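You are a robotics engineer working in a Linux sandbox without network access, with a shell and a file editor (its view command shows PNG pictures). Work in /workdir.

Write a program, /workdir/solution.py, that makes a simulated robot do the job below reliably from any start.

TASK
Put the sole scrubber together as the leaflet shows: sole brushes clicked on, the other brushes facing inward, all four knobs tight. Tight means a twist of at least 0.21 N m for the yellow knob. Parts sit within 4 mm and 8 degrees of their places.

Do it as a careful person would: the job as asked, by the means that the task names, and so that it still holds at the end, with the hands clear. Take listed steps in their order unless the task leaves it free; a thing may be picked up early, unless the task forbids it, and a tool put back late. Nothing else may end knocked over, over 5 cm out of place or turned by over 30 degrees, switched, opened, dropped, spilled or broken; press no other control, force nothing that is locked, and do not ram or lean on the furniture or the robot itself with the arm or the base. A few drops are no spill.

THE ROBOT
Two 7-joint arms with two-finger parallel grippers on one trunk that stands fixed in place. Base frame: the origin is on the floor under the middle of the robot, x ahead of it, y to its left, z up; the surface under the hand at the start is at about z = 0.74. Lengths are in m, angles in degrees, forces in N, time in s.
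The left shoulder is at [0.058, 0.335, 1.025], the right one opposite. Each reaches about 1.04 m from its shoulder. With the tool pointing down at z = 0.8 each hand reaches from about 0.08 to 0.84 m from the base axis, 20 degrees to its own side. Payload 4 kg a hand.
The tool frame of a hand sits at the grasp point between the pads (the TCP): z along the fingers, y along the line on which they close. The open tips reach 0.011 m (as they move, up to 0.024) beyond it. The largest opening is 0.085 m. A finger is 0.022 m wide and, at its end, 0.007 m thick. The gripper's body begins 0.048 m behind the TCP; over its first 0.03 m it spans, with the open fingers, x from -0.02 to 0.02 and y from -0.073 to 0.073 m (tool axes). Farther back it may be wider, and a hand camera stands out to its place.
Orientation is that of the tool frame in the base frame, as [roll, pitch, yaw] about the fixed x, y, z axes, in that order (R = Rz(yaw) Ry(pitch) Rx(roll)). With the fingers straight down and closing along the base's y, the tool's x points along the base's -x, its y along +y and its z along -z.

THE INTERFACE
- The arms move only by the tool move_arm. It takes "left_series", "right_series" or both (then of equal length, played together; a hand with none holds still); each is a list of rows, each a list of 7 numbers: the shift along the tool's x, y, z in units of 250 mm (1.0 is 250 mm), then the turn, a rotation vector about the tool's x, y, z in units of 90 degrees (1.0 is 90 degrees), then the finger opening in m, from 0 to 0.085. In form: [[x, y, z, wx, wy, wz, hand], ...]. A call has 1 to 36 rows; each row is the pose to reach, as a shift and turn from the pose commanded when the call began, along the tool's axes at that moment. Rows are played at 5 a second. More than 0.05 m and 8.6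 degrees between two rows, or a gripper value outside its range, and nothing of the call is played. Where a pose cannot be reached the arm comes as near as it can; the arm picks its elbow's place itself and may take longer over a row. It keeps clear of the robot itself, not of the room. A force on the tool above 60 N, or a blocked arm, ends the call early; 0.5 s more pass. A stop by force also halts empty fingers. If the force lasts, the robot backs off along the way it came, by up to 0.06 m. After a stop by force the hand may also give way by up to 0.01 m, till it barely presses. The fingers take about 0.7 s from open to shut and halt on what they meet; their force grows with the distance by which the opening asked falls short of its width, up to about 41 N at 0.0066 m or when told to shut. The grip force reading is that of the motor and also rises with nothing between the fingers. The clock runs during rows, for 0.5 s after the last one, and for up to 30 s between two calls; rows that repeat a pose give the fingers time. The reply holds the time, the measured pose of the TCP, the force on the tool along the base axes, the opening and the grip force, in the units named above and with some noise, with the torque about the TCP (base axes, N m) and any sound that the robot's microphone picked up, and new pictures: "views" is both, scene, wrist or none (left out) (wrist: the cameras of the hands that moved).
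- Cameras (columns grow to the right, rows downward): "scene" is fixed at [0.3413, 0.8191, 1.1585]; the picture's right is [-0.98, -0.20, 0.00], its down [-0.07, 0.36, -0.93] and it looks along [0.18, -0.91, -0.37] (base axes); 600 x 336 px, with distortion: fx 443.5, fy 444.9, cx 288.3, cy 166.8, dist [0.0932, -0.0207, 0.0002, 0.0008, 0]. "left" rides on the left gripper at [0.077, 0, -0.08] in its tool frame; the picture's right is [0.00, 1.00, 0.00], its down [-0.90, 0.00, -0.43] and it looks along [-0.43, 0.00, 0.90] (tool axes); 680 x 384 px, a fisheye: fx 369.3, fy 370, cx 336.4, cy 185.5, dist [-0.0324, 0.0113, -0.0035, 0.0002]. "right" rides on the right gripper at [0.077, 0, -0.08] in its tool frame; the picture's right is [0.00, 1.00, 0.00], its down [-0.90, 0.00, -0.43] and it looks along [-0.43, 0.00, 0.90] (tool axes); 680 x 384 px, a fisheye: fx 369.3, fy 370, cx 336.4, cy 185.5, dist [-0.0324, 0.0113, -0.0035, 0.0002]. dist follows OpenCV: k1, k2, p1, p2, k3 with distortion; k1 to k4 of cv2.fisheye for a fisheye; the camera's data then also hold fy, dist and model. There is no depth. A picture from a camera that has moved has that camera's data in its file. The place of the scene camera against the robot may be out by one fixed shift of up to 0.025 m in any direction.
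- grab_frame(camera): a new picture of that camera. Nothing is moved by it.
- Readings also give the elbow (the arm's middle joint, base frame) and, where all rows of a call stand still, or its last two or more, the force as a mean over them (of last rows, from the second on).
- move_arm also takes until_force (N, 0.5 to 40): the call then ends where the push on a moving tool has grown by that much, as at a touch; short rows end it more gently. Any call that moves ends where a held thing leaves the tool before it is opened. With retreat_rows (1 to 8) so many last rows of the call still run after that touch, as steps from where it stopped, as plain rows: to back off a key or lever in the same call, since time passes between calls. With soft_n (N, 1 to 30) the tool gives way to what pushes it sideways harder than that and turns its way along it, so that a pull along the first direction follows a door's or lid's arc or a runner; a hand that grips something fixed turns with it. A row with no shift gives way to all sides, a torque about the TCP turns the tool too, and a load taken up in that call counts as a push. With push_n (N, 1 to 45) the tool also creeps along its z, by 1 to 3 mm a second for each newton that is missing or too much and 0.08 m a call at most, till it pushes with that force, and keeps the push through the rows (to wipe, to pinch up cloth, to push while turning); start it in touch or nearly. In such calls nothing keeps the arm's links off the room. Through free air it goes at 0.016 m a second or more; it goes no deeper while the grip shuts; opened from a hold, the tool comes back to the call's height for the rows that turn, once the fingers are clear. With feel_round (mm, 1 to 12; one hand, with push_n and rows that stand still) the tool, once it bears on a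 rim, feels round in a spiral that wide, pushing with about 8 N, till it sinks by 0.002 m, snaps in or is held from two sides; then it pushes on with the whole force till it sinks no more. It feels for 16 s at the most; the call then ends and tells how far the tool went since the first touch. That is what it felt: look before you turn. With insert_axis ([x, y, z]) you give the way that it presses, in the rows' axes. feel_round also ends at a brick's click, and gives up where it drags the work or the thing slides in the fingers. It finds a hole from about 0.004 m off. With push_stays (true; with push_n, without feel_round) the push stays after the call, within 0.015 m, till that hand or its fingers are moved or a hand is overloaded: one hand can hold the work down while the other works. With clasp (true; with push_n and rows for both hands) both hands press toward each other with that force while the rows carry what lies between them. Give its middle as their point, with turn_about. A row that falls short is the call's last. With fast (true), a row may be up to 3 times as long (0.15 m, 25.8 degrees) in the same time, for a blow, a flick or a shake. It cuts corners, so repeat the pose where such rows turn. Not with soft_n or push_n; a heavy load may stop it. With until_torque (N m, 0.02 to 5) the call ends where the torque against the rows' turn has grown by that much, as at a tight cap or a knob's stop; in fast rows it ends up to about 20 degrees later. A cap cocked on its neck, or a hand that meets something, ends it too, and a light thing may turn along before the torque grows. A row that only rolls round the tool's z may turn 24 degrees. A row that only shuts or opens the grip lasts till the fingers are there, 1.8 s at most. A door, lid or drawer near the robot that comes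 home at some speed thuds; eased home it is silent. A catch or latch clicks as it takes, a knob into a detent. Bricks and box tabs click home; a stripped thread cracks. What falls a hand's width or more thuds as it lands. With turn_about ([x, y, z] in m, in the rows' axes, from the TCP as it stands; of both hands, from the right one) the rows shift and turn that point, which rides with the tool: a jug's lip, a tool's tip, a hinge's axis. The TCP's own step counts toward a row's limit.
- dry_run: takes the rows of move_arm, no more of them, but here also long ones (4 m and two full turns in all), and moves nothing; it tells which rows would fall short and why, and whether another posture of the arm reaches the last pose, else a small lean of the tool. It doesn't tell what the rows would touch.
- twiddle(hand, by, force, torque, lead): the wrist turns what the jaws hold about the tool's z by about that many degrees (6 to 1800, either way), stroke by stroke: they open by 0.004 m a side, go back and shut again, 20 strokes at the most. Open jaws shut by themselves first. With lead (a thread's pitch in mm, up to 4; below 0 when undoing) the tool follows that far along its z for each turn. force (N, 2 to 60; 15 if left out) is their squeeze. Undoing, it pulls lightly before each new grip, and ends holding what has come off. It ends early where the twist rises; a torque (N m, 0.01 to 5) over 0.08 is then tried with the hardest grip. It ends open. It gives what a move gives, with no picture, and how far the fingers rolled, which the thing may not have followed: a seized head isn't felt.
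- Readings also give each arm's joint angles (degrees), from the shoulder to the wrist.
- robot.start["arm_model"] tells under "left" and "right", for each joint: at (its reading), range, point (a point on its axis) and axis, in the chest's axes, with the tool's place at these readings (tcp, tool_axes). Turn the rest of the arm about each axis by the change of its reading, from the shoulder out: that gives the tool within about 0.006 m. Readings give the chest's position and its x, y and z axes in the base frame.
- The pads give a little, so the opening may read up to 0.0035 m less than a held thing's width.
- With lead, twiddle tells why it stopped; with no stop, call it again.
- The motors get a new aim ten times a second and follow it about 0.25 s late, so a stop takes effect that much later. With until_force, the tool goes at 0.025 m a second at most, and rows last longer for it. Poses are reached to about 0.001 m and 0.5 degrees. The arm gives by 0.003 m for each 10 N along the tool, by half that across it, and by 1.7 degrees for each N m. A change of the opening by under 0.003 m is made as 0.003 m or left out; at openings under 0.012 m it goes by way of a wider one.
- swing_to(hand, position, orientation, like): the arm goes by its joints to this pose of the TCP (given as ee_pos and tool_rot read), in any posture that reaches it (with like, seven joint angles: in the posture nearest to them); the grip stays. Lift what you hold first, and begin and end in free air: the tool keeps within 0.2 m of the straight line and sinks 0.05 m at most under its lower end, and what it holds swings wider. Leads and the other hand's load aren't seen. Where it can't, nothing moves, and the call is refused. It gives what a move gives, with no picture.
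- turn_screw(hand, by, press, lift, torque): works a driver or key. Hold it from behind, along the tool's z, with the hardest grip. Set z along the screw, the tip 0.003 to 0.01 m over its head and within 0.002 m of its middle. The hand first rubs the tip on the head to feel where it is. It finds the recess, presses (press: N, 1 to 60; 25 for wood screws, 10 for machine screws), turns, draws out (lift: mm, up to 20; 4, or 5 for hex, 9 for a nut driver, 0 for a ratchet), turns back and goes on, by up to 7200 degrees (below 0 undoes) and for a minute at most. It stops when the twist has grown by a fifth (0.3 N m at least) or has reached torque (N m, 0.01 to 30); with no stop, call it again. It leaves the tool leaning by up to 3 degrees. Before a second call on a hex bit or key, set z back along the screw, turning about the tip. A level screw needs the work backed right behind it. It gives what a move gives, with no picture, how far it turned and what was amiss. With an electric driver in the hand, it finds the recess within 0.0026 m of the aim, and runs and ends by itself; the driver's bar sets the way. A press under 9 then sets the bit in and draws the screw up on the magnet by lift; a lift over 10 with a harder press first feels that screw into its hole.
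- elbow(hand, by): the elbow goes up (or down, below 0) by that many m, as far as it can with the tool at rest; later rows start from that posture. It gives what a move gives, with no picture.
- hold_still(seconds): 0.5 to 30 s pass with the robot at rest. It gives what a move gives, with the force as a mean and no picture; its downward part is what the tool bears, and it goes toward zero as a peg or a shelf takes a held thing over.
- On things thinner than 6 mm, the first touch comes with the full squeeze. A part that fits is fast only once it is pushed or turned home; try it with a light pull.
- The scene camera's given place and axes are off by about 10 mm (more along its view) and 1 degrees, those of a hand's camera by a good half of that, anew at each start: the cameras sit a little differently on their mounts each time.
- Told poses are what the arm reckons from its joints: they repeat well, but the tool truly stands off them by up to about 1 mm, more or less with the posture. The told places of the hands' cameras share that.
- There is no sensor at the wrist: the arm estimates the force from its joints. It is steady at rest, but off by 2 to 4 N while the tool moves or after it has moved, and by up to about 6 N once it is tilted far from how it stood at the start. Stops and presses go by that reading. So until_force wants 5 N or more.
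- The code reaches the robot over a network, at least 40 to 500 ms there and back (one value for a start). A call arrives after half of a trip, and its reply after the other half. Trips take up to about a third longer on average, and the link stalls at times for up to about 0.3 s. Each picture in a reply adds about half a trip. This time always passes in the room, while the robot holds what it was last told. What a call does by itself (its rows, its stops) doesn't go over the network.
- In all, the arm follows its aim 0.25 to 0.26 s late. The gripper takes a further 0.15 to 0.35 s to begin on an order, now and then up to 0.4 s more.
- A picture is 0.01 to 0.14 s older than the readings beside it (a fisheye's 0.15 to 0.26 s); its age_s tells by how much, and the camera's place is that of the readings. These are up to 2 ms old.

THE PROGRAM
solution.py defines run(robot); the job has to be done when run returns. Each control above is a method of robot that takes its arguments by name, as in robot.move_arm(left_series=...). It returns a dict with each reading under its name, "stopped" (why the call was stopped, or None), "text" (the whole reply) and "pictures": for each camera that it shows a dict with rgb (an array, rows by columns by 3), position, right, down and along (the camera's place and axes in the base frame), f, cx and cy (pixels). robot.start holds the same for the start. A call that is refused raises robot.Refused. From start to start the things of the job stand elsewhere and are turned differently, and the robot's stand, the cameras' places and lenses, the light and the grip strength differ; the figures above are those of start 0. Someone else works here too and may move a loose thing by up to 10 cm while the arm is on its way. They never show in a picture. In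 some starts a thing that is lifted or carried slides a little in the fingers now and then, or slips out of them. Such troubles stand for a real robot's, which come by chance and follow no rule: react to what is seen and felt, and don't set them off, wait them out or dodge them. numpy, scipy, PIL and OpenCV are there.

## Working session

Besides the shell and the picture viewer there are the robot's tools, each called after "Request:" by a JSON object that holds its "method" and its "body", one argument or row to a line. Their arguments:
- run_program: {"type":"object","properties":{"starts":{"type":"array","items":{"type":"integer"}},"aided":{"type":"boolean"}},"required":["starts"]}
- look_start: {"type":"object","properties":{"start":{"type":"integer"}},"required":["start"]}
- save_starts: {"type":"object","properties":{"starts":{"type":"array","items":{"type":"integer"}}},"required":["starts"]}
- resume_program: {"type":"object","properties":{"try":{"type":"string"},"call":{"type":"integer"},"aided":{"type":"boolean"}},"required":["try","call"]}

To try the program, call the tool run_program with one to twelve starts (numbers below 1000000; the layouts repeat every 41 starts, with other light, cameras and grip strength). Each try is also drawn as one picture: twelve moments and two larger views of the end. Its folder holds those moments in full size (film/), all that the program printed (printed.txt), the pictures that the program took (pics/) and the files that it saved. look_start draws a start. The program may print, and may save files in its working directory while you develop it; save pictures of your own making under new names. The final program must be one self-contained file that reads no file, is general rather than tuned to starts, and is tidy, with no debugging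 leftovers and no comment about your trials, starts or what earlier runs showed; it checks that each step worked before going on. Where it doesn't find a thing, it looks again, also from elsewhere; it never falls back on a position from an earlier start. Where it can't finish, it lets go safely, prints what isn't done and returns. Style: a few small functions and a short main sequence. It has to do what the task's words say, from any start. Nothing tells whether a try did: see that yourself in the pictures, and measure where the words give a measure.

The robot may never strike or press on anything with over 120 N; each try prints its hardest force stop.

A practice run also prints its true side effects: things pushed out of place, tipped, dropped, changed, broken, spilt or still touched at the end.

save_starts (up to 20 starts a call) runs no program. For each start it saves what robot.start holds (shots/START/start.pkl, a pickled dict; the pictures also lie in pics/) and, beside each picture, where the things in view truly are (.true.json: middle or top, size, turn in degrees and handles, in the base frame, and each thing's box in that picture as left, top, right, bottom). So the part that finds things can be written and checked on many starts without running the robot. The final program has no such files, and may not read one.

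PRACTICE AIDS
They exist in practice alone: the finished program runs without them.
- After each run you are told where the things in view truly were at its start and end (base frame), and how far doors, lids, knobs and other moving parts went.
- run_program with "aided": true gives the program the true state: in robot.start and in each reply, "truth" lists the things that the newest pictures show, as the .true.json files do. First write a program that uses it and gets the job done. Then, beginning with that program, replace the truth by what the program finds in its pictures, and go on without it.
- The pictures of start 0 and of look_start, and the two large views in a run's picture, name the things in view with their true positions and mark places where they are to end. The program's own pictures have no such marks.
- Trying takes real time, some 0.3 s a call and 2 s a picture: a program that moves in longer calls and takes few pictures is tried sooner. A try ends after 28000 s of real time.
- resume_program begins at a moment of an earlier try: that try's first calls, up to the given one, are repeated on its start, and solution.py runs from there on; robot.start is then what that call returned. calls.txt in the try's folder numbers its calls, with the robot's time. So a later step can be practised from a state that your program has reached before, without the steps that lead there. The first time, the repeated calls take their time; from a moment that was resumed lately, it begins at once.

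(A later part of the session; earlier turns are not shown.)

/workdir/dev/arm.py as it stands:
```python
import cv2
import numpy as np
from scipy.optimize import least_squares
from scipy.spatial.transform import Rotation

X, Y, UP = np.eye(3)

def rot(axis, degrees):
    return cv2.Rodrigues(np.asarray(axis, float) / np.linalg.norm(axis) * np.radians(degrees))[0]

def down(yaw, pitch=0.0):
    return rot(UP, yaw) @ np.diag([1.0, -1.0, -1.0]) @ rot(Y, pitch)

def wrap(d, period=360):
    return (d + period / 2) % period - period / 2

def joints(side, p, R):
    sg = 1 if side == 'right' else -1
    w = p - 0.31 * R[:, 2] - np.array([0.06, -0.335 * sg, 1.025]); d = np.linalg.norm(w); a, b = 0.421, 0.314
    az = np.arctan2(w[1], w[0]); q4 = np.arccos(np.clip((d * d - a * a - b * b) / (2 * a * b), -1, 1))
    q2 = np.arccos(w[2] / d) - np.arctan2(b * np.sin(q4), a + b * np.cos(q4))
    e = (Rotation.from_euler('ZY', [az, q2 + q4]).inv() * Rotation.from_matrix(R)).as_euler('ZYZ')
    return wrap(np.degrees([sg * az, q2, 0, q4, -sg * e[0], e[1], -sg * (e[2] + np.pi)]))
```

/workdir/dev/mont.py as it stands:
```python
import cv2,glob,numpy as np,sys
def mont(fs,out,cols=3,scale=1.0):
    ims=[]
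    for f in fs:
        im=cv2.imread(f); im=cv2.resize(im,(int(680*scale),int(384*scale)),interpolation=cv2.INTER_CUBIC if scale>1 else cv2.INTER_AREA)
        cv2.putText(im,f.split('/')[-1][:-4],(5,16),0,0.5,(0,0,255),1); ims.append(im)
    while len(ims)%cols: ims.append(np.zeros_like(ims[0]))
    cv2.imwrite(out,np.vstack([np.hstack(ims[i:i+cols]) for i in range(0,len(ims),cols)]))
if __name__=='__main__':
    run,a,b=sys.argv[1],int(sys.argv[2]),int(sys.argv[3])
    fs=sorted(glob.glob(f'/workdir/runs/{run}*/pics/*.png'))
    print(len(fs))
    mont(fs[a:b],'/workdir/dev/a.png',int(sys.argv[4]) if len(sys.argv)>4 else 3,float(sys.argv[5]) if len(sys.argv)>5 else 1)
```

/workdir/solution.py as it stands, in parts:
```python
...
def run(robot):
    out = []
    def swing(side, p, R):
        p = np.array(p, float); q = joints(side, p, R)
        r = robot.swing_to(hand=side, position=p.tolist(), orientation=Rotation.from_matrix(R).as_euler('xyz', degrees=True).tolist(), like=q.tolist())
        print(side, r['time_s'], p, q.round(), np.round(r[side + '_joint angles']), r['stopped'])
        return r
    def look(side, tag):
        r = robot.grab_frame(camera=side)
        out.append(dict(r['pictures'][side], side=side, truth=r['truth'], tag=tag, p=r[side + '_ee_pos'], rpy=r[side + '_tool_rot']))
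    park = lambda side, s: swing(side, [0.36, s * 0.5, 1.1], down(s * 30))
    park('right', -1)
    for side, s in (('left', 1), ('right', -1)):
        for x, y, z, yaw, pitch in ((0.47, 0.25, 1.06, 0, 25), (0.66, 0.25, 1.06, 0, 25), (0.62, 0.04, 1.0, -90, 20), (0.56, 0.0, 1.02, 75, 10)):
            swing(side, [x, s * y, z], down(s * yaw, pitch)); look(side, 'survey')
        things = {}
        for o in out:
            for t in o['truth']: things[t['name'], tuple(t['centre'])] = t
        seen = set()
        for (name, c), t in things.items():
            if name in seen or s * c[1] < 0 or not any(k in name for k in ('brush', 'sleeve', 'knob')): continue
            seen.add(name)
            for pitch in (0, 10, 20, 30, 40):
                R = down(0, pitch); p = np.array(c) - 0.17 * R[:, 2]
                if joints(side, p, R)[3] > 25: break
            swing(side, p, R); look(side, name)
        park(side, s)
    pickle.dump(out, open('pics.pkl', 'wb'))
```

Request:
{"method": "run_program", "body": {
  "starts": [0,1,3,5,7,9,13,14,16,19,23,27],
  "aided": true
}}

```text
start 0: the program crashed; ended at 17 s after 3 calls; force stops 0; side effects: none; picture: runs/017_start0/film.png
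truly, at the start (base frame, m): scrubber base middle [0.565, 0.0, 0.792], turned -92.0 degrees; red toe brush middle [0.452, 0.184, 0.756], turned 87.0 degrees; blue side brush middle [0.591, -0.2, 0.76], turned -96.0 degrees; blue side brush middle [0.555, -0.29, 0.76], turned -101.0 degrees; spacer sleeve middle [0.413, 0.073, 0.759], turned -18.0 degrees; spacer sleeve middle [0.427, 0.294, 0.759], turned 124.0 degrees; spacer sleeve middle [0.393, -0.076, 0.759], turned 144.0 degrees; spacer sleeve middle [0.456, -0.186, 0.759], turned 54.0 degrees; black sole brush middle [0.721, 0.108, 0.758], turned -9.0 degrees; cream sole brush middle [0.697, 0.294, 0.758], turned 87.0 degrees; black sole brush middle [0.646, 0.23, 0.758], turned 99.0 degrees; yellow knob middle [0.408, -0.015, 0.75], turned 108.0 degrees; yellow knob middle [0.368, 0.289, 0.75], turned 4.0 degrees; yellow knob middle [0.411, -0.287, 0.75], turned 41.0 degrees; yellow knob middle [0.718, -0.195, 0.75], turned -89.0 degrees; red tape gun middle [0.547, 0.424, 0.769], turned 10.0 degrees
truly, at the end (base frame, m): scrubber base middle [0.565, 0.0, 0.792], turned -92.0 degrees; red toe brush middle [0.452, 0.184, 0.756], turned 87.0 degrees; blue side brush middle [0.591, -0.2, 0.76], turned -96.0 degrees; blue side brush middle [0.555, -0.29, 0.76], turned -101.0 degrees; spacer sleeve middle [0.413, 0.073, 0.759], turned -18.0 degrees; spacer sleeve middle [0.427, 0.294, 0.759], turned 124.0 degrees; spacer sleeve middle [0.393, -0.076, 0.759], turned 144.0 degrees; spacer sleeve middle [0.456, -0.186, 0.759], turned 54.0 degrees; black sole brush middle [0.721, 0.108, 0.758], turned -9.0 degrees; cream sole brush middle [0.697, 0.294, 0.758], turned 87.0 degrees; black sole brush middle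 [0.646, 0.23, 0.758], turned 99.0 degrees; yellow knob middle [0.408, -0.015, 0.75], turned 108.0 degrees; yellow knob middle [0.368, 0.289, 0.75], turned 4.0 degrees; yellow knob middle [0.411, -0.287, 0.75], turned 41.0 degrees; yellow knob middle [0.718, -0.195, 0.75], turned -89.0 degrees; red tape gun middle [0.547, 0.424, 0.769], turned 10.0 degrees
right 8.0 [ 0.36 -0.5   1.1 ] [-29.   4.   0.  92.   0.  84.  -1.] [-26.   4.   4.  92.  -0.  84.   0.] None
left 16.5 [0.47 0.25 1.06] [ 17.  -1.   0. 110.  10.  47. -22.] [  2.  -0. -13. 110.   9.  47. -20.] None
Traceback (most recent call last):
  File "solution.py", line 39, in run
    swing(side, [x, s * y, z], down(s * yaw, pitch)); look(side, 'survey')
                                                      ~~~~^^^^^^^^^^^^^^^^
  File "solution.py", line 34, in look
    out.append(dict(r['pictures'][side], side=side, truth=r['truth'], tag=tag, p=r[side + '_ee_pos'], rpy=r[side + '_tool_rot']))
                                                                                 ~^^^^^^^^^^^^^^^^^^
KeyError: 'left_ee_pos'

start 1: the program crashed; ended at 16 s after 3 calls; force stops 0; side effects: none; picture: runs/017_start1/film.png
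truly, at the start (base frame, m): scrubber base middle [0.622, 0.027, 0.792], turned -170.0 degrees; red toe brush middle [0.458, 0.226, 0.757], turned -172.0 degrees; blue side brush middle [0.637, -0.157, 0.76], turned -91.0 degrees; blue side brush middle [0.631, -0.259, 0.76], turned 76.0 degrees; spacer sleeve middle [0.427, -0.007, 0.759], turned -18.0 degrees; spacer sleeve middle [0.401, -0.107, 0.759], turned 128.0 degrees; spacer sleeve middle [0.531, -0.135, 0.759], turned -1.0 degrees; spacer sleeve middle [0.374, 0.2, 0.759], turned 34.0 degrees; black sole brush middle [0.66, 0.199, 0.758], turned -88.0 degrees; cream sole brush middle [0.619, 0.314, 0.758], turned 98.0 degrees; black sole brush middle [0.642, 0.252, 0.758], turned -83.0 degrees; yellow knob middle [0.43, 0.339, 0.75], turned 26.0 degrees; yellow knob middle [0.37, 0.343, 0.75], turned 171.0 degrees; yellow knob middle [0.51, -0.217, 0.75], turned 22.0 degrees; yellow knob middle [0.407, 0.105, 0.75], turned 27.0 degrees; red tape gun middle [0.547, 0.474, 0.769], turned 10.0 degrees
truly, at the end (base frame, m): scrubber base middle [0.622, 0.027, 0.792], turned -170.0 degrees; red toe brush middle [0.458, 0.226, 0.757], turned -172.0 degrees; blue side brush middle [0.637, -0.157, 0.76], turned -91.0 degrees; blue side brush middle [0.631, -0.259, 0.76], turned 76.0 degrees; spacer sleeve middle [0.427, -0.007, 0.759], turned -18.0 degrees; spacer sleeve middle [0.401, -0.107, 0.759], turned 128.0 degrees; spacer sleeve middle [0.531, -0.135, 0.759], turned -1.0 degrees; spacer sleeve middle [0.374, 0.2, 0.759], turned 34.0 degrees; black sole brush middle [0.66, 0.199, 0.758], turned -88.0 degrees; cream sole brush middle [0.619, 0.314, 0.758], turned 98.0 degrees; black sole brush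 middle [0.642, 0.252, 0.758], turned -83.0 degrees; yellow knob middle [0.43, 0.339, 0.75], turned 26.0 degrees; yellow knob middle [0.37, 0.343, 0.75], turned 171.0 degrees; yellow knob middle [0.51, -0.217, 0.75], turned 22.0 degrees; yellow knob middle [0.407, 0.105, 0.75], turned 27.0 degrees; short white post middle [0.515, -0.51, 0.764], turned 90.0 degrees
right 7.9 [ 0.36 -0.5   1.1 ] [-29.   4.   0.  92.   0.  84.  -1.] [-23.   4.   8.  92.  -1.  84.   0.] None
left 16.2 [0.47 0.25 1.06] [ 17.  -1.   0. 110.  10.  47. -22.] [ 28.  -1.  13. 111.   9.  46. -21.] None
Traceback (most recent call last):
  File "solution.py", line 39, in run
    swing(side, [x, s * y, z], down(s * yaw, pitch)); look(side, 'survey')
                                                      ~~~~^^^^^^^^^^^^^^^^
  File "solution.py", line 34, in look
    out.append(dict(r['pictures'][side], side=side, truth=r['truth'], tag=tag, p=r[side + '_ee_pos'], rpy=r[side + '_tool_rot']))
                                                                                 ~^^^^^^^^^^^^^^^^^^
KeyError: 'left_ee_pos'

start 3: the program crashed; ended at 17 s after 3 calls; force stops 0; side effects: none; picture: runs/017_start3/film.png
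truly, at the start (base frame, m): scrubber base middle [0.628, -0.02, 0.792], turned -90.0 degrees; red toe brush middle [0.45, -0.013, 0.756], turned -75.0 degrees; blue side brush middle [0.731, -0.299, 0.76], turned 159.0 degrees; blue side brush middle [0.604, -0.32, 0.76], turned -31.0 degrees; spacer sleeve middle [0.455, 0.078, 0.759], turned 128.0 degrees; spacer sleeve middle [0.467, -0.122, 0.759], turned 3.0 degrees; spacer sleeve middle [0.454, -0.269, 0.759], turned -34.0 degrees; spacer sleeve middle [0.694, -0.184, 0.759], turned 38.0 degrees; black sole brush middle [0.783, -0.088, 0.758], turned 173.0 degrees; cream sole brush middle [0.69, 0.273, 0.758], turned 77.0 degrees; black sole brush middle [0.696, 0.178, 0.758], turned -114.0 degrees; yellow knob middle [0.441, 0.173, 0.75], turned -27.0 degrees; yellow knob middle [0.493, 0.238, 0.75], turned -57.0 degrees; yellow knob middle [0.6, -0.184, 0.75], turned -141.0 degrees; yellow knob middle [0.471, -0.219, 0.75], turned 178.0 degrees
truly, at the end (base frame, m): scrubber base middle [0.628, -0.02, 0.792], turned -90.0 degrees; red toe brush middle [0.45, -0.013, 0.756], turned -75.0 degrees; blue side brush middle [0.731, -0.299, 0.76], turned 159.0 degrees; blue side brush middle [0.604, -0.32, 0.76], turned -31.0 degrees; spacer sleeve middle [0.455, 0.078, 0.759], turned 128.0 degrees; spacer sleeve middle [0.467, -0.122, 0.759], turned 3.0 degrees; spacer sleeve middle [0.454, -0.269, 0.759], turned -34.0 degrees; spacer sleeve middle [0.694, -0.184, 0.759], turned 38.0 degrees; black sole brush middle [0.783, -0.088, 0.758], turned 173.0 degrees; cream sole brush middle [0.69, 0.273, 0.758], turned 77.0 degrees; black sole brush middle [0.696, 0.178, 0.758], turned -114.0 degrees; yellow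 knob middle [0.441, 0.173, 0.75], turned -27.0 degrees; yellow knob middle [0.493, 0.238, 0.75], turned -57.0 degrees; yellow knob middle [0.6, -0.184, 0.75], turned -141.0 degrees; yellow knob middle [0.471, -0.219, 0.75], turned 178.0 degrees; red tape gun middle [0.597, 0.424, 0.769], turned 10.0 degrees
right 8.0 [ 0.36 -0.5   1.1 ] [-29.   4.   0.  92.   0.  84.  -1.] [-30.   4.  -1.  92.   0.  84.  -0.] None
left 17.1 [0.47 0.25 1.06] [ 17.  -1.   0. 110.  10.  47. -22.] [ 10.  -1.  -6. 110.   9.  47. -21.] None
Traceback (most recent call last):
  File "solution.py", line 39, in run
    swing(side, [x, s * y, z], down(s * yaw, pitch)); look(side, 'survey')
                                                      ~~~~^^^^^^^^^^^^^^^^
  File "solution.py", line 34, in look
    out.append(dict(r['pictures'][side], side=side, truth=r['truth'], tag=tag, p=r[side + '_ee_pos'], rpy=r[side + '_tool_rot']))
                                                                                 ~^^^^^^^^^^^^^^^^^^
KeyError: 'left_ee_pos'

start 5: the program crashed; ended at 15 s after 3 calls; force stops 0; side effects: none; picture: runs/017_start5/film.png
truly, at the start (base frame, m): scrubber base middle [0.678, 0.03, 0.792], turned -90.0 degrees; red toe brush middle [0.604, 0.265, 0.786], turned -90.0 degrees; blue side brush middle [0.73, -0.168, 0.76], turned -98.0 degrees; blue side brush middle [0.637, -0.297, 0.76], turned -148.0 degrees; spacer sleeve middle [0.528, 0.256, 0.759], turned -43.0 degrees; spacer sleeve middle [0.521, 0.147, 0.759], turned 156.0 degrees; spacer sleeve middle [0.532, -0.208, 0.759], turned 11.0 degrees; spacer sleeve middle [0.49, -0.12, 0.759], turned -165.0 degrees; black sole brush middle [0.713, 0.186, 0.758], turned -100.0 degrees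; cream sole brush middle [0.762, 0.334, 0.758], turned -94.0 degrees; black sole brush middle [0.771, 0.278, 0.758], turned -96.0 degrees; yellow knob middle [0.478, 0.26, 0.75], turned 112.0 degrees; yellow knob middle [0.493, 0.201, 0.75], turned 119.0 degrees; yellow knob middle [0.484, 0.004, 0.75], turned -32.0 degrees; yellow knob middle [0.581, -0.177, 0.75], turned 174.0 degrees; brown carton right bottom flap middle [0.558, 0.67, 0.744], turned to -0.0 degrees (shut 90.0, open 0.0)
truly, at the end (base frame, m): scrubber base middle [0.678, 0.03, 0.792], turned -90.0 degrees; red toe brush middle [0.604, 0.265, 0.786], turned -90.0 degrees; blue side brush middle [0.73, -0.168, 0.76], turned -98.0 degrees; blue side brush middle [0.637, -0.297, 0.76], turned -148.0 degrees; spacer sleeve middle [0.528, 0.256, 0.759], turned -43.0 degrees; spacer sleeve middle [0.521, 0.147, 0.759], turned 156.0 degrees; spacer sleeve middle [0.532, -0.208, 0.759], turned 11.0 degrees; spacer sleeve middle [0.49, -0.12, 0.759], turned -165.0 degrees; black sole brush middle [0.713, 0.186, 0.758], turned -100.0 degrees; cream sole brush middle [0.762, 0.334, 0.758], turned -94.0 degrees; black sole brush middle [0.771, 0.278, 0.758], turned -96.0 degrees; yellow knob middle [0.478, 0.26, 0.75], turned 112.0 degrees; yellow knob middle [0.493, 0.201, 0.75], turned 119.0 degrees; yellow knob middle [0.484, 0.004, 0.75], turned -32.0 degrees; yellow knob middle [0.581, -0.177, 0.75], turned 174.0 degrees; red tape gun middle [0.647, 0.474, 0.769], turned 10.0 degrees
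truly, parts that move: brown carton right bottom flap turns from 90 (shut) to 0 (open) degrees: -0 at the start, -0 to -0 on the way, -0 at the end
right 8.0 [ 0.36 -0.5   1.1 ] [-29.   4.   0.  92.   0.  84.  -1.] [-30.   4.   0.  92.   0.  83.  -0.] None
left 14.6 [0.47 0.25 1.06] [ 17.  -1.   0. 110.  10.  47. -22.] [ -9.  -0. -24. 110.   9.  46. -20.] None
Traceback (most recent call last):
  File "solution.py", line 39, in run
    swing(side, [x, s * y, z], down(s * yaw, pitch)); look(side, 'survey')
                                                      ~~~~^^^^^^^^^^^^^^^^
  File "solution.py", line 34, in look
    out.append(dict(r['pictures'][side], side=side, truth=r['truth'], tag=tag, p=r[side + '_ee_pos'], rpy=r[side + '_tool_rot']))
                                                                                 ~^^^^^^^^^^^^^^^^^^
KeyError: 'left_ee_pos'

start 7: the program crashed; ended at 18 s after 3 calls; force stops 0; side effects: none; picture: runs/017_start7/film.png
truly, at the start (base frame, m): scrubber base middle [0.662, -0.078, 0.792], turned -90.0 degrees; red toe brush middle [0.546, 0.068, 0.756], turned -1.0 degrees; blue side brush middle [0.687, -0.253, 0.76], turned -93.0 degrees; blue side brush middle [0.753, -0.402, 0.76], turned 50.0 degrees; spacer sleeve middle [0.544, -0.227, 0.759], turned -31.0 degrees; spacer sleeve middle [0.482, -0.15, 0.759], turned -28.0 degrees; spacer sleeve middle [0.545, -0.315, 0.759], turned -134.0 degrees; spacer sleeve middle [0.437, -0.045, 0.759], turned -132.0 degrees; black sole brush middle [0.692, 0.085, 0.758], turned -93.0 degrees; cream sole brush middle [0.687, 0.247, 0.758], turned -88.0 degrees; black sole brush middle [0.71, 0.14, 0.758], turned -86.0 degrees; yellow knob middle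 [0.429, 0.149, 0.75], turned -8.0 degrees; yellow knob middle [0.498, 0.181, 0.75], turned -128.0 degrees; yellow knob middle [0.441, -0.202, 0.75], turned 21.0 degrees; yellow knob middle [0.446, -0.344, 0.75], turned -12.0 degrees; lace spool middle [0.585, -0.54, 0.752], turned 90.0 degrees
truly, at the end (base frame, m): scrubber base middle [0.662, -0.078, 0.792], turned -90.0 degrees; red toe brush middle [0.546, 0.068, 0.756], turned -1.0 degrees; blue side brush middle [0.687, -0.253, 0.76], turned -93.0 degrees; blue side brush middle [0.753, -0.402, 0.76], turned 50.0 degrees; spacer sleeve middle [0.544, -0.227, 0.759], turned -31.0 degrees; spacer sleeve middle [0.482, -0.15, 0.759], turned -28.0 degrees; spacer sleeve middle [0.545, -0.315, 0.759], turned -134.0 degrees; spacer sleeve middle [0.437, -0.045, 0.759], turned -132.0 degrees; black sole brush middle [0.692, 0.085, 0.758], turned -93.0 degrees; cream sole brush middle [0.687, 0.247, 0.758], turned -88.0 degrees; black sole brush middle [0.71, 0.14, 0.758], turned -86.0 degrees; yellow knob middle [0.429, 0.149, 0.75], turned -8.0 degrees; yellow knob middle [0.498, 0.181, 0.75], turned -128.0 degrees; yellow knob middle [0.441, -0.202, 0.75], turned 21.0 degrees; yellow knob middle [0.446, -0.344, 0.75], turned -12.0 degrees; red tape gun middle [0.597, 0.374, 0.769], turned 10.0 degrees
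right 8.1 [ 0.36 -0.5   1.1 ] [-29.   4.   0.  92.   0.  84.  -1.] [-33.   5.  -4.  92.   0.  84.  -1.] None
left 17.1 [0.47 0.25 1.06] [ 17.  -1.   0. 110.  10.  47. -22.] [ 13.  -1.  -2. 110.   9.  47. -20.] None
Traceback (most recent call last):
  File "solution.py", line 39, in run
    swing(side, [x, s * y, z], down(s * yaw, pitch)); look(side, 'survey')
                                                      ~~~~^^^^^^^^^^^^^^^^
  File "solution.py", line 34, in look
    out.append(dict(r['pictures'][side], side=side, truth=r['truth'], tag=tag, p=r[side + '_ee_pos'], rpy=r[side + '_tool_rot']))
                                                                                 ~^^^^^^^^^^^^^^^^^^
KeyError: 'left_ee_pos'

start 9: the program crashed; ended at 18 s after 3 calls; force stops 0; side effects: none; picture: runs/017_start9/film.png
truly, at the start (base frame, m): scrubber base middle [0.615, -0.124, 0.792], turned -88.0 degrees; red toe brush middle [0.437, 0.102, 0.756], turned 100.0 degrees; blue side brush middle [0.68, -0.312, 0.76], turned -92.0 degrees; blue side brush middle [0.663, -0.448, 0.76], turned 172.0 degrees; spacer sleeve middle [0.663, 0.102, 0.759], turned 158.0 degrees; spacer sleeve middle [0.469, -0.144, 0.759], turned -167.0 degrees; spacer sleeve middle [0.424, -0.139, 0.759], turned 62.0 degrees; spacer sleeve middle [0.433, -0.317, 0.759], turned 77.0 degrees; black sole brush middle [0.706, 0.045, 0.758], turned -90.0 degrees; cream sole brush middle [0.693, 0.173, 0.758], turned -84.0 degrees; black sole brush middle [0.794, 0.102, 0.758], turned -97.0 degrees; yellow knob middle [0.502, 0.196, 0.75], turned -35.0 degrees; yellow knob middle [0.443, -0.048, 0.75], turned -171.0 degrees; yellow knob middle [0.543, -0.299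, 0.75], turned -169.0 degrees; yellow knob middle [0.442, -0.227, 0.75], turned -151.0 degrees; red tape gun middle [0.597, 0.324, 0.769], turned 10.0 degrees
truly, at the end (base frame, m): scrubber base middle [0.615, -0.124, 0.792], turned -88.0 degrees; red toe brush middle [0.437, 0.102, 0.756], turned 100.0 degrees; blue side brush middle [0.68, -0.312, 0.76], turned -92.0 degrees; blue side brush middle [0.663, -0.448, 0.76], turned 172.0 degrees; spacer sleeve middle [0.663, 0.102, 0.759], turned 158.0 degrees; spacer sleeve middle [0.469, -0.144, 0.759], turned -167.0 degrees; spacer sleeve middle [0.424, -0.139, 0.759], turned 62.0 degrees; spacer sleeve middle [0.433, -0.317, 0.759], turned 77.0 degrees; black sole brush middle [0.706, 0.045, 0.758], turned -90.0 degrees; cream sole brush middle [0.693, 0.173, 0.758], turned -84.0 degrees; black sole brush middle [0.794, 0.102, 0.758], turned -97.0 degrees; yellow knob middle [0.502, 0.196, 0.75], turned -35.0 degrees; yellow knob middle [0.443, -0.048, 0.75], turned -171.0 degrees; yellow knob middle [0.543, -0.299, 0.75], turned -169.0 degrees; yellow knob middle [0.442, -0.227, 0.75], turned -151.0 degrees; red tape gun middle [0.597, 0.324, 0.769], turned 10.0 degrees
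right 8.5 [ 0.36 -0.5   1.1 ] [-29.   4.   0.  92.   0.  84.  -1.] [-23.   4.   7.  92.  -0.  84.   0.] None
left 17.6 [0.47 0.25 1.06] [ 17.  -1.   0. 110.  10.  47. -22.] [  6.  -1. -10. 110.   9.  46. -20.] None
Traceback (most recent call last):
  File "solution.py", line 39, in run
    swing(side, [x, s * y, z], down(s * yaw, pitch)); look(side, 'survey')
                                                      ~~~~^^^^^^^^^^^^^^^^
  File "solution.py", line 34, in look
    out.append(dict(r['pictures'][side], side=side, truth=r['truth'], tag=tag, p=r[side + '_ee_pos'], rpy=r[side + '_tool_rot']))
                                                                                 ~^^^^^^^^^^^^^^^^^^
KeyError: 'left_ee_pos'

start 13: the program crashed; ended at 17 s after 3 calls; force stops 0; side effects: none; picture: runs/017_start13/film.png
truly, at the start (base frame, m): scrubber base middle [0.641, -0.085, 0.792], turned -87.0 degrees; red toe brush middle [0.595, 0.089, 0.757], turned 7.0 degrees; blue side brush middle [0.715, -0.258, 0.76], turned -80.0 degrees; blue side brush middle [0.708, -0.398, 0.76], turned 173.0 degrees; spacer sleeve middle [0.523, 0.25, 0.759], turned 174.0 degrees; spacer sleeve middle [0.483, 0.03, 0.759], turned 6.0 degrees; spacer sleeve middle [0.513, -0.375, 0.759], turned -57.0 degrees; spacer sleeve middle [0.455, 0.204, 0.759], turned -41.0 degrees; black sole brush middle [0.757, 0.093, 0.758], turned -77.0 degrees; cream sole brush middle [0.767, 0.214, 0.758], turned -80.0 degrees; black sole brush middle [0.688, 0.155, 0.758], turned -88.0 degrees; yellow knob middle [0.64, 0.242, 0.75], turned -20.0 degrees; yellow knob middle [0.461, -0.117, 0.75], turned -89.0 degrees; yellow knob middle [0.427, -0.319, 0.75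], turned 113.0 degrees; yellow knob middle [0.493, -0.256, 0.75], turned -164.0 degrees; lace spool middle [0.585, -0.54, 0.752], turned 90.0 degrees
truly, at the end (base frame, m): scrubber base middle [0.641, -0.085, 0.792], turned -87.0 degrees; red toe brush middle [0.595, 0.089, 0.757], turned 7.0 degrees; blue side brush middle [0.715, -0.258, 0.76], turned -80.0 degrees; blue side brush middle [0.708, -0.398, 0.76], turned 173.0 degrees; spacer sleeve middle [0.523, 0.25, 0.759], turned 174.0 degrees; spacer sleeve middle [0.483, 0.03, 0.759], turned 6.0 degrees; spacer sleeve middle [0.513, -0.375, 0.759], turned -57.0 degrees; spacer sleeve middle [0.455, 0.204, 0.759], turned -41.0 degrees; black sole brush middle [0.757, 0.093, 0.758], turned -77.0 degrees; cream sole brush middle [0.767, 0.214, 0.758], turned -80.0 degrees; black sole brush middle [0.688, 0.155, 0.758], turned -88.0 degrees; yellow knob middle [0.64, 0.242, 0.75], turned -20.0 degrees; yellow knob middle [0.461, -0.117, 0.75], turned -89.0 degrees; yellow knob middle [0.427, -0.319, 0.75], turned 113.0 degrees; yellow knob middle [0.493, -0.256, 0.75], turned -164.0 degrees; red tape gun middle [0.597, 0.374, 0.769], turned 10.0 degrees
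right 8.0 [ 0.36 -0.5   1.1 ] [-29.   4.   0.  92.   0.  84.  -1.] [-22.   4.   8.  92.  -0.  84.   0.] None
left 17.0 [0.47 0.25 1.06] [ 17.  -1.   0. 110.  10.  47. -22.] [ 16.  -1.   1. 110.   9.  47. -20.] None
Traceback (most recent call last):
  File "solution.py", line 39, in run
    swing(side, [x, s * y, z], down(s * yaw, pitch)); look(side, 'survey')
                                                      ~~~~^^^^^^^^^^^^^^^^
  File "solution.py", line 34, in look
    out.append(dict(r['pictures'][side], side=side, truth=r['truth'], tag=tag, p=r[side + '_ee_pos'], rpy=r[side + '_tool_rot']))
                                                                                 ~^^^^^^^^^^^^^^^^^^
KeyError: 'left_ee_pos'

start 14: the program crashed; ended at 17 s after 3 calls; force stops 0; side effects: none; picture: runs/017_start14/film.png
truly, at the start (base frame, m): scrubber base middle [0.676, 0.072, 0.792], turned -88.0 degrees; red toe brush middle [0.583, 0.353, 0.758], turned -108.0 degrees; blue side brush middle [0.701, -0.106, 0.76], turned -78.0 degrees; blue side brush middle [0.685, -0.238, 0.76], turned 144.0 degrees; spacer sleeve middle [0.52, 0.153, 0.759], turned 131.0 degrees; spacer sleeve middle [0.507, -0.137, 0.759], turned 37.0 degrees; spacer sleeve middle [0.519, 0.211, 0.759], turned 103.0 degrees; spacer sleeve middle [0.822, -0.041, 0.759], turned 131.0 degrees; black sole brush middle [0.727, 0.252, 0.758], turned -88.0 degrees; cream sole brush middle [0.802, 0.368, 0.758], turned -92.0 degrees; black sole brush middle [0.771, 0.309, 0.758], turned -81.0 degrees; yellow knob middle [0.568, 0.236, 0.75], turned -121.0 degrees; yellow knob middle [0.475, 0.393, 0.75], turned -97.0 degrees; yellow knob middle [0.552, -0.197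, 0.75], turned -39.0 degrees; yellow knob middle [0.502, 0.0, 0.75], turned -56.0 degrees
truly, at the end (base frame, m): scrubber base middle [0.676, 0.072, 0.792], turned -88.0 degrees; red toe brush middle [0.583, 0.353, 0.758], turned -108.0 degrees; blue side brush middle [0.701, -0.106, 0.76], turned -78.0 degrees; blue side brush middle [0.685, -0.238, 0.76], turned 144.0 degrees; spacer sleeve middle [0.52, 0.153, 0.759], turned 131.0 degrees; spacer sleeve middle [0.507, -0.137, 0.759], turned 37.0 degrees; spacer sleeve middle [0.519, 0.211, 0.759], turned 103.0 degrees; spacer sleeve middle [0.822, -0.041, 0.759], turned 131.0 degrees; black sole brush middle [0.727, 0.252, 0.758], turned -88.0 degrees; cream sole brush middle [0.802, 0.368, 0.758], turned -92.0 degrees; black sole brush middle [0.771, 0.309, 0.758], turned -81.0 degrees; yellow knob middle [0.568, 0.236, 0.75], turned -121.0 degrees; yellow knob middle [0.475, 0.393, 0.75], turned -97.0 degrees; yellow knob middle [0.552, -0.197, 0.75], turned -39.0 degrees; yellow knob middle [0.502, 0.0, 0.75], turned -56.0 degrees; short white post middle [0.615, -0.46, 0.764], turned 90.0 degrees
right 8.0 [ 0.36 -0.5   1.1 ] [-29.   4.   0.  92.   0.  84.  -1.] [-24.   4.   6.  92.  -0.  84.   0.] None
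left 16.9 [0.47 0.25 1.06] [ 17.  -1.   0. 110.  10.  47. -22.] [ 28.  -1.  12. 111.  10.  47. -21.] None
Traceback (most recent call last):
  File "solution.py", line 39, in run
    swing(side, [x, s * y, z], down(s * yaw, pitch)); look(side, 'survey')
                                                      ~~~~^^^^^^^^^^^^^^^^
  File "solution.py", line 34, in look
    out.append(dict(r['pictures'][side], side=side, truth=r['truth'], tag=tag, p=r[side + '_ee_pos'], rpy=r[side + '_tool_rot']))
                                                                                 ~^^^^^^^^^^^^^^^^^^
KeyError: 'left_ee_pos'

start 16: the program crashed; ended at 18 s after 3 calls; force stops 0; side effects: none; picture: runs/017_start16/film.png
truly, at the start (base frame, m): scrubber base middle [0.578, 0.03, 0.792], turned -90.0 degrees; red toe brush middle [0.427, 0.257, 0.756], turned -27.0 degrees; blue side brush middle [0.659, -0.149, 0.76], turned 104.0 degrees; blue side brush middle [0.643, -0.286, 0.76], turned 167.0 degrees; spacer sleeve middle [0.408, -0.098, 0.759], turned 13.0 degrees; spacer sleeve middle [0.434, 0.148, 0.759], turned 38.0 degrees; spacer sleeve middle [0.436, 0.037, 0.759], turned 102.0 degrees; spacer sleeve middle [0.525, -0.226, 0.759], turned -129.0 degrees; black sole brush middle [0.638, 0.195, 0.758], turned -92.0 degrees; cream sole brush middle [0.773, 0.296, 0.758], turned 120.0 degrees; black sole brush middle [0.722, 0.087, 0.758], turned 1.0 degrees; yellow knob middle [0.627, 0.257, 0.75], turned -121.0 degrees; yellow knob middle [0.433, 0.342, 0.75], turned 139.0 degrees; yellow knob middle [0.405, -0.15, 0.75], turned 165.0 degrees; yellow knob middle [0.398, -0.224, 0.75], turned 52.0 degrees; red tape gun middle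 [0.547, 0.474, 0.769], turned 10.0 degrees
truly, at the end (base frame, m): scrubber base middle [0.578, 0.03, 0.792], turned -90.0 degrees; red toe brush middle [0.427, 0.257, 0.756], turned -27.0 degrees; blue side brush middle [0.659, -0.149, 0.76], turned 104.0 degrees; blue side brush middle [0.643, -0.286, 0.76], turned 167.0 degrees; spacer sleeve middle [0.408, -0.098, 0.759], turned 13.0 degrees; spacer sleeve middle [0.434, 0.148, 0.759], turned 38.0 degrees; spacer sleeve middle [0.436, 0.037, 0.759], turned 102.0 degrees; spacer sleeve middle [0.525, -0.226, 0.759], turned -129.0 degrees; black sole brush middle [0.638, 0.195, 0.758], turned -92.0 degrees; cream sole brush middle [0.773, 0.296, 0.758], turned 120.0 degrees; black sole brush middle [0.722, 0.087, 0.758], turned 1.0 degrees; yellow knob middle [0.627, 0.257, 0.75], turned -121.0 degrees; yellow knob middle [0.433, 0.342, 0.75], turned 139.0 degrees; yellow knob middle [0.405, -0.15, 0.75], turned 165.0 degrees; yellow knob middle [0.398, -0.224, 0.75], turned 52.0 degrees; short white post middle [0.515, -0.51, 0.764], turned 90.0 degrees
right 8.0 [ 0.36 -0.5   1.1 ] [-29.   4.   0.  92.   0.  84.  -1.] [-23.   4.   7.  92.  -0.  84.   0.] None
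left 17.4 [0.47 0.25 1.06] [ 17.  -1.   0. 110.  10.  47. -22.] [  3.  -0. -12. 110.   9.  47. -21.] None
Traceback (most recent call last):
  File "solution.py", line 39, in run
    swing(side, [x, s * y, z], down(s * yaw, pitch)); look(side, 'survey')
                                                      ~~~~^^^^^^^^^^^^^^^^
  File "solution.py", line 34, in look
    out.append(dict(r['pictures'][side], side=side, truth=r['truth'], tag=tag, p=r[side + '_ee_pos'], rpy=r[side + '_tool_rot']))
                                                                                 ~^^^^^^^^^^^^^^^^^^
KeyError: 'left_ee_pos'

start 19: the program crashed; ended at 18 s after 3 calls; force stops 0; side effects: none; picture: runs/017_start19/film.png
truly, at the start (base frame, m): scrubber base middle [0.653, -0.068, 0.792], turned -87.0 degrees; red toe brush middle [0.604, 0.165, 0.786], turned -90.0 degrees; blue side brush middle [0.601, -0.253, 0.76], turned -82.0 degrees; blue side brush middle [0.592, -0.395, 0.76], turned -164.0 degrees; spacer sleeve middle [0.551, 0.197, 0.759], turned 114.0 degrees; spacer sleeve middle [0.54, 0.137, 0.759], turned 173.0 degrees; spacer sleeve middle [0.478, -0.231, 0.759], turned 96.0 degrees; spacer sleeve middle [0.49, -0.319, 0.759], turned -119.0 degrees; black sole brush middle [0.731, 0.095, 0.758], turned -89.0 degrees; cream sole brush middle [0.742, 0.245, 0.758], turned -84.0 degrees; black sole brush middle [0.742, 0.191, 0.758], turned -92.0 degrees; yellow knob middle [0.468, -0.083, 0.75], turned 17.0 degrees; yellow knob middle [0.547, 0.083, 0.75], turned 4.0 degrees; yellow knob middle [0.503, -0.15, 0.75], turned -10.0 degrees; yellow knob middle [0.734, -0.319, 0.75], turned -163.0 degrees; lace spool middle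 [0.635, -0.54, 0.752], turned 90.0 degrees
truly, at the end (base frame, m): scrubber base middle [0.653, -0.068, 0.792], turned -87.0 degrees; red toe brush middle [0.604, 0.165, 0.786], turned -90.0 degrees; blue side brush middle [0.601, -0.253, 0.76], turned -82.0 degrees; blue side brush middle [0.592, -0.395, 0.76], turned -164.0 degrees; spacer sleeve middle [0.551, 0.197, 0.759], turned 114.0 degrees; spacer sleeve middle [0.54, 0.137, 0.759], turned 173.0 degrees; spacer sleeve middle [0.478, -0.231, 0.759], turned 96.0 degrees; spacer sleeve middle [0.49, -0.319, 0.759], turned -119.0 degrees; black sole brush middle [0.731, 0.095, 0.758], turned -89.0 degrees; cream sole brush middle [0.742, 0.245, 0.758], turned -84.0 degrees; black sole brush middle [0.742, 0.191, 0.758], turned -92.0 degrees; yellow knob middle [0.468, -0.083, 0.75], turned 17.0 degrees; yellow knob middle [0.547, 0.083, 0.75], turned 4.0 degrees; yellow knob middle [0.503, -0.15, 0.75], turned -10.0 degrees; yellow knob middle [0.734, -0.319, 0.75], turned -163.0 degrees; red tape gun middle [0.647, 0.374, 0.769], turned 10.0 degrees
right 8.2 [ 0.36 -0.5   1.1 ] [-29.   4.   0.  92.   0.  84.  -1.] [-35.   4.  -5.  92.   0.  83.  -0.] None
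left 17.4 [0.47 0.25 1.06] [ 17.  -1.   0. 110.  10.  47. -22.] [ 11.  -1.  -5. 110.   9.  47. -20.] None
Traceback (most recent call last):
  File "solution.py", line 39, in run
    swing(side, [x, s * y, z], down(s * yaw, pitch)); look(side, 'survey')
                                                      ~~~~^^^^^^^^^^^^^^^^
  File "solution.py", line 34, in look
    out.append(dict(r['pictures'][side], side=side, truth=r['truth'], tag=tag, p=r[side + '_ee_pos'], rpy=r[side + '_tool_rot']))
                                                                                 ~^^^^^^^^^^^^^^^^^^
KeyError: 'left_ee_pos'

start 23: the program crashed; ended at 18 s after 3 calls; force stops 0; side effects: none; picture: runs/017_start23/film.png
truly, at the start (base frame, m): scrubber base middle [0.681, -0.072, 0.792], turned -88.0 degrees; red toe brush middle [0.588, 0.211, 0.77], turned 112.0 degrees; blue side brush middle [0.779, -0.238, 0.76], turned -84.0 degrees; blue side brush middle [0.817, -0.369, 0.76], turned -164.0 degrees; spacer sleeve middle [0.598, 0.085, 0.759], turned -122.0 degrees; spacer sleeve middle [0.829, -0.044, 0.759], turned 63.0 degrees; spacer sleeve middle [0.476, 0.109, 0.759], turned 135.0 degrees; spacer sleeve middle [0.667, -0.223, 0.759], turned -171.0 degrees; black sole brush middle [0.732, 0.103, 0.758], turned -95.0 degrees; cream sole brush middle [0.709, 0.253, 0.758], turned -89.0 degrees; black sole brush middle [0.749, 0.187, 0.758], turned -86.0 degrees; yellow knob middle [0.527, 0.111, 0.75], turned -60.0 degrees; yellow knob middle [0.501, 0.197, 0.75], turned -61.0 degrees; yellow knob middle [0.514, 0.017, 0.75], turned 85.0 degrees; yellow knob middle [0.512, -0.205, 0.75], turned 88.0 degrees; lace spool middle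 [0.635, -0.54, 0.752], turned 90.0 degrees
truly, at the end (base frame, m): scrubber base middle [0.681, -0.072, 0.792], turned -88.0 degrees; red toe brush middle [0.588, 0.211, 0.77], turned 112.0 degrees; blue side brush middle [0.779, -0.238, 0.76], turned -84.0 degrees; blue side brush middle [0.817, -0.369, 0.76], turned -164.0 degrees; spacer sleeve middle [0.598, 0.085, 0.759], turned -122.0 degrees; spacer sleeve middle [0.829, -0.044, 0.759], turned 63.0 degrees; spacer sleeve middle [0.476, 0.109, 0.759], turned 135.0 degrees; spacer sleeve middle [0.667, -0.223, 0.759], turned -171.0 degrees; black sole brush middle [0.732, 0.103, 0.758], turned -95.0 degrees; cream sole brush middle [0.709, 0.253, 0.758], turned -89.0 degrees; black sole brush middle [0.749, 0.187, 0.758], turned -86.0 degrees; yellow knob middle [0.527, 0.111, 0.75], turned -60.0 degrees; yellow knob middle [0.501, 0.197, 0.75], turned -61.0 degrees; yellow knob middle [0.514, 0.017, 0.75], turned 85.0 degrees; yellow knob middle [0.512, -0.205, 0.75], turned 88.0 degrees; red tape gun middle [0.647, 0.374, 0.769], turned 10.0 degrees
right 8.2 [ 0.36 -0.5   1.1 ] [-29.   4.   0.  92.   0.  84.  -1.] [-35.   4.  -5.  92.   0.  83.  -1.] None
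left 17.8 [0.47 0.25 1.06] [ 17.  -1.   0. 110.  10.  47. -22.] [  6.  -1. -10. 110.   9.  47. -20.] None
Traceback (most recent call last):
  File "solution.py", line 39, in run
    swing(side, [x, s * y, z], down(s * yaw, pitch)); look(side, 'survey')
                                                      ~~~~^^^^^^^^^^^^^^^^
  File "solution.py", line 34, in look
    out.append(dict(r['pictures'][side], side=side, truth=r['truth'], tag=tag, p=r[side + '_ee_pos'], rpy=r[side + '_tool_rot']))
                                                                                 ~^^^^^^^^^^^^^^^^^^
KeyError: 'left_ee_pos'

start 27: the program crashed; ended at 17 s after 3 calls; force stops 0; side effects: none; picture: runs/017_start27/film.png
truly, at the start (base frame, m): scrubber base middle [0.697, 0.017, 0.792], turned -95.0 degrees; red toe brush middle [0.534, 0.204, 0.756], turned 41.0 degrees; blue side brush middle [0.769, -0.169, 0.76], turned 71.0 degrees; blue side brush middle [0.703, -0.3, 0.76], turned -128.0 degrees; spacer sleeve middle [0.48, 0.034, 0.759], turned 132.0 degrees; spacer sleeve middle [0.548, -0.163, 0.759], turned 90.0 degrees; spacer sleeve middle [0.523, -0.014, 0.759], turned 93.0 degrees; spacer sleeve middle [0.647, -0.153, 0.759], turned 161.0 degrees; black sole brush middle [0.743, 0.182, 0.758], turned -91.0 degrees; cream sole brush middle [0.631, 0.352, 0.758], turned -94.0 degrees; black sole brush middle [0.8, 0.283, 0.758], turned -92.0 degrees; yellow knob middle [0.671, 0.233, 0.75], turned -85.0 degrees; yellow knob middle [0.491, 0.327, 0.75], turned -51.0 degrees; yellow knob middle [0.496, -0.193, 0.75], turned 9.0 degrees; yellow knob middle [0.593, -0.265, 0.75], turned 177.0 degrees; red tape gun middle [0.647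, 0.474, 0.769], turned 10.0 degrees
truly, at the end (base frame, m): scrubber base middle [0.697, 0.017, 0.792], turned -95.0 degrees; red toe brush middle [0.534, 0.204, 0.756], turned 41.0 degrees; blue side brush middle [0.769, -0.169, 0.76], turned 71.0 degrees; blue side brush middle [0.703, -0.3, 0.76], turned -128.0 degrees; spacer sleeve middle [0.48, 0.034, 0.759], turned 132.0 degrees; spacer sleeve middle [0.548, -0.163, 0.759], turned 90.0 degrees; spacer sleeve middle [0.523, -0.014, 0.759], turned 93.0 degrees; spacer sleeve middle [0.647, -0.153, 0.759], turned 161.0 degrees; black sole brush middle [0.743, 0.182, 0.758], turned -91.0 degrees; cream sole brush middle [0.631, 0.352, 0.758], turned -94.0 degrees; black sole brush middle [0.8, 0.283, 0.758], turned -92.0 degrees; yellow knob middle [0.671, 0.233, 0.75], turned -85.0 degrees; yellow knob middle [0.491, 0.327, 0.75], turned -51.0 degrees; yellow knob middle [0.496, -0.193, 0.75], turned 9.0 degrees; yellow knob middle [0.593, -0.265, 0.75], turned 177.0 degrees; red tape gun middle [0.647, 0.474, 0.769], turned 10.0 degrees
right 7.9 [ 0.36 -0.5   1.1 ] [-29.   4.   0.  92.   0.  84.  -1.] [-23.   4.   7.  92.  -1.  84.   1.] None
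left 17.1 [0.47 0.25 1.06] [ 17.  -1.   0. 110.  10.  47. -22.] [  2.  -0. -13. 110.   9.  47. -20.] None
Traceback (most recent call last):
  File "solution.py", line 39, in run
    swing(side, [x, s * y, z], down(s * yaw, pitch)); look(side, 'survey')
                                                      ~~~~^^^^^^^^^^^^^^^^
  File "solution.py", line 34, in look
    out.append(dict(r['pictures'][side], side=side, truth=r['truth'], tag=tag, p=r[side + '_ee_pos'], rpy=r[side + '_tool_rot']))
                                                                                 ~^^^^^^^^^^^^^^^^^^
KeyError: 'left_ee_pos'
```

```bash
cd /workdir
rm -rf runs/017_*; python3 - <<'EOF'
s=open('solution.py').read()
s=s.replace(", p=r[side + '_ee_pos'], rpy=r[side + '_tool_rot']",", p=last[0], rpy=last[1]").replace("    out = []\n","    out = []; last = []\n")
s=s.replace("        print(side, r['time_s'], p, q.round(), np.round(r[side + '_joint angles']), r['stopped'])\n","        last[:] = r[side + '_ee_pos'], r[side + '_tool_rot']\n        if r['stopped']: print(r['stopped'])\n")
open('solution.py','w').write(s)
EOF
cp solution.py dev/collect.py
```

```text
(no output)
```

Request:
{"method": "run_program", "body": {
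  "starts": [3],
  "aided": true
}}

```text
start 3: the program ran to its end; ended at 94 s after 37 calls; force stops 0; side effects: none; picture: runs/018_start3/film.png
truly, at the start (base frame, m): scrubber base middle [0.628, -0.02, 0.792], turned -90.0 degrees; red toe brush middle [0.45, -0.013, 0.756], turned -75.0 degrees; blue side brush middle [0.731, -0.299, 0.76], turned 159.0 degrees; blue side brush middle [0.604, -0.32, 0.76], turned -31.0 degrees; spacer sleeve middle [0.455, 0.078, 0.759], turned 128.0 degrees; spacer sleeve middle [0.467, -0.122, 0.759], turned 3.0 degrees; spacer sleeve middle [0.454, -0.269, 0.759], turned -34.0 degrees; spacer sleeve middle [0.694, -0.184, 0.759], turned 38.0 degrees; black sole brush middle [0.783, -0.088, 0.758], turned 173.0 degrees; cream sole brush middle [0.69, 0.273, 0.758], turned 77.0 degrees; black sole brush middle [0.696, 0.178, 0.758], turned -114.0 degrees; yellow knob middle [0.441, 0.173, 0.75], turned -27.0 degrees; yellow knob middle [0.493, 0.238, 0.75], turned -57.0 degrees; yellow knob middle [0.6, -0.184, 0.75], turned -141.0 degrees; yellow knob middle [0.471, -0.219, 0.75], turned 178.0 degrees
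truly, at the end (base frame, m): scrubber base middle [0.628, -0.02, 0.792], turned -90.0 degrees; red toe brush middle [0.45, -0.013, 0.756], turned -75.0 degrees; blue side brush middle [0.731, -0.299, 0.76], turned 159.0 degrees; blue side brush middle [0.604, -0.32, 0.76], turned -31.0 degrees; spacer sleeve middle [0.455, 0.078, 0.759], turned 128.0 degrees; spacer sleeve middle [0.467, -0.122, 0.759], turned 3.0 degrees; spacer sleeve middle [0.454, -0.269, 0.759], turned -34.0 degrees; spacer sleeve middle [0.694, -0.184, 0.759], turned 38.0 degrees; black sole brush middle [0.783, -0.088, 0.758], turned 173.0 degrees; cream sole brush middle [0.69, 0.273, 0.758], turned 77.0 degrees; black sole brush middle [0.696, 0.178, 0.758], turned -114.0 degrees; yellow knob middle [0.441, 0.173, 0.75], turned -27.0 degrees; yellow knob middle [0.493, 0.238, 0.75], turned -57.0 degrees; yellow knob middle [0.6, -0.184, 0.75], turned -141.0 degrees; yellow knob middle [0.471, -0.219, 0.75], turned 178.0 degrees; brown carton right bottom flap middle [0.508, 0.62, 0.744], turned to -0.0 degrees (shut 90.0, open 0.0)
truly, parts that move: brown carton right bottom flap turns from 90 (shut) to 0 (open) degrees: -0 at the start, -0 to -0 on the way, -0 at the end
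```

```bash
cd /workdir; python3 dev/mont.py 018 3 18 3
```

```text
20
```

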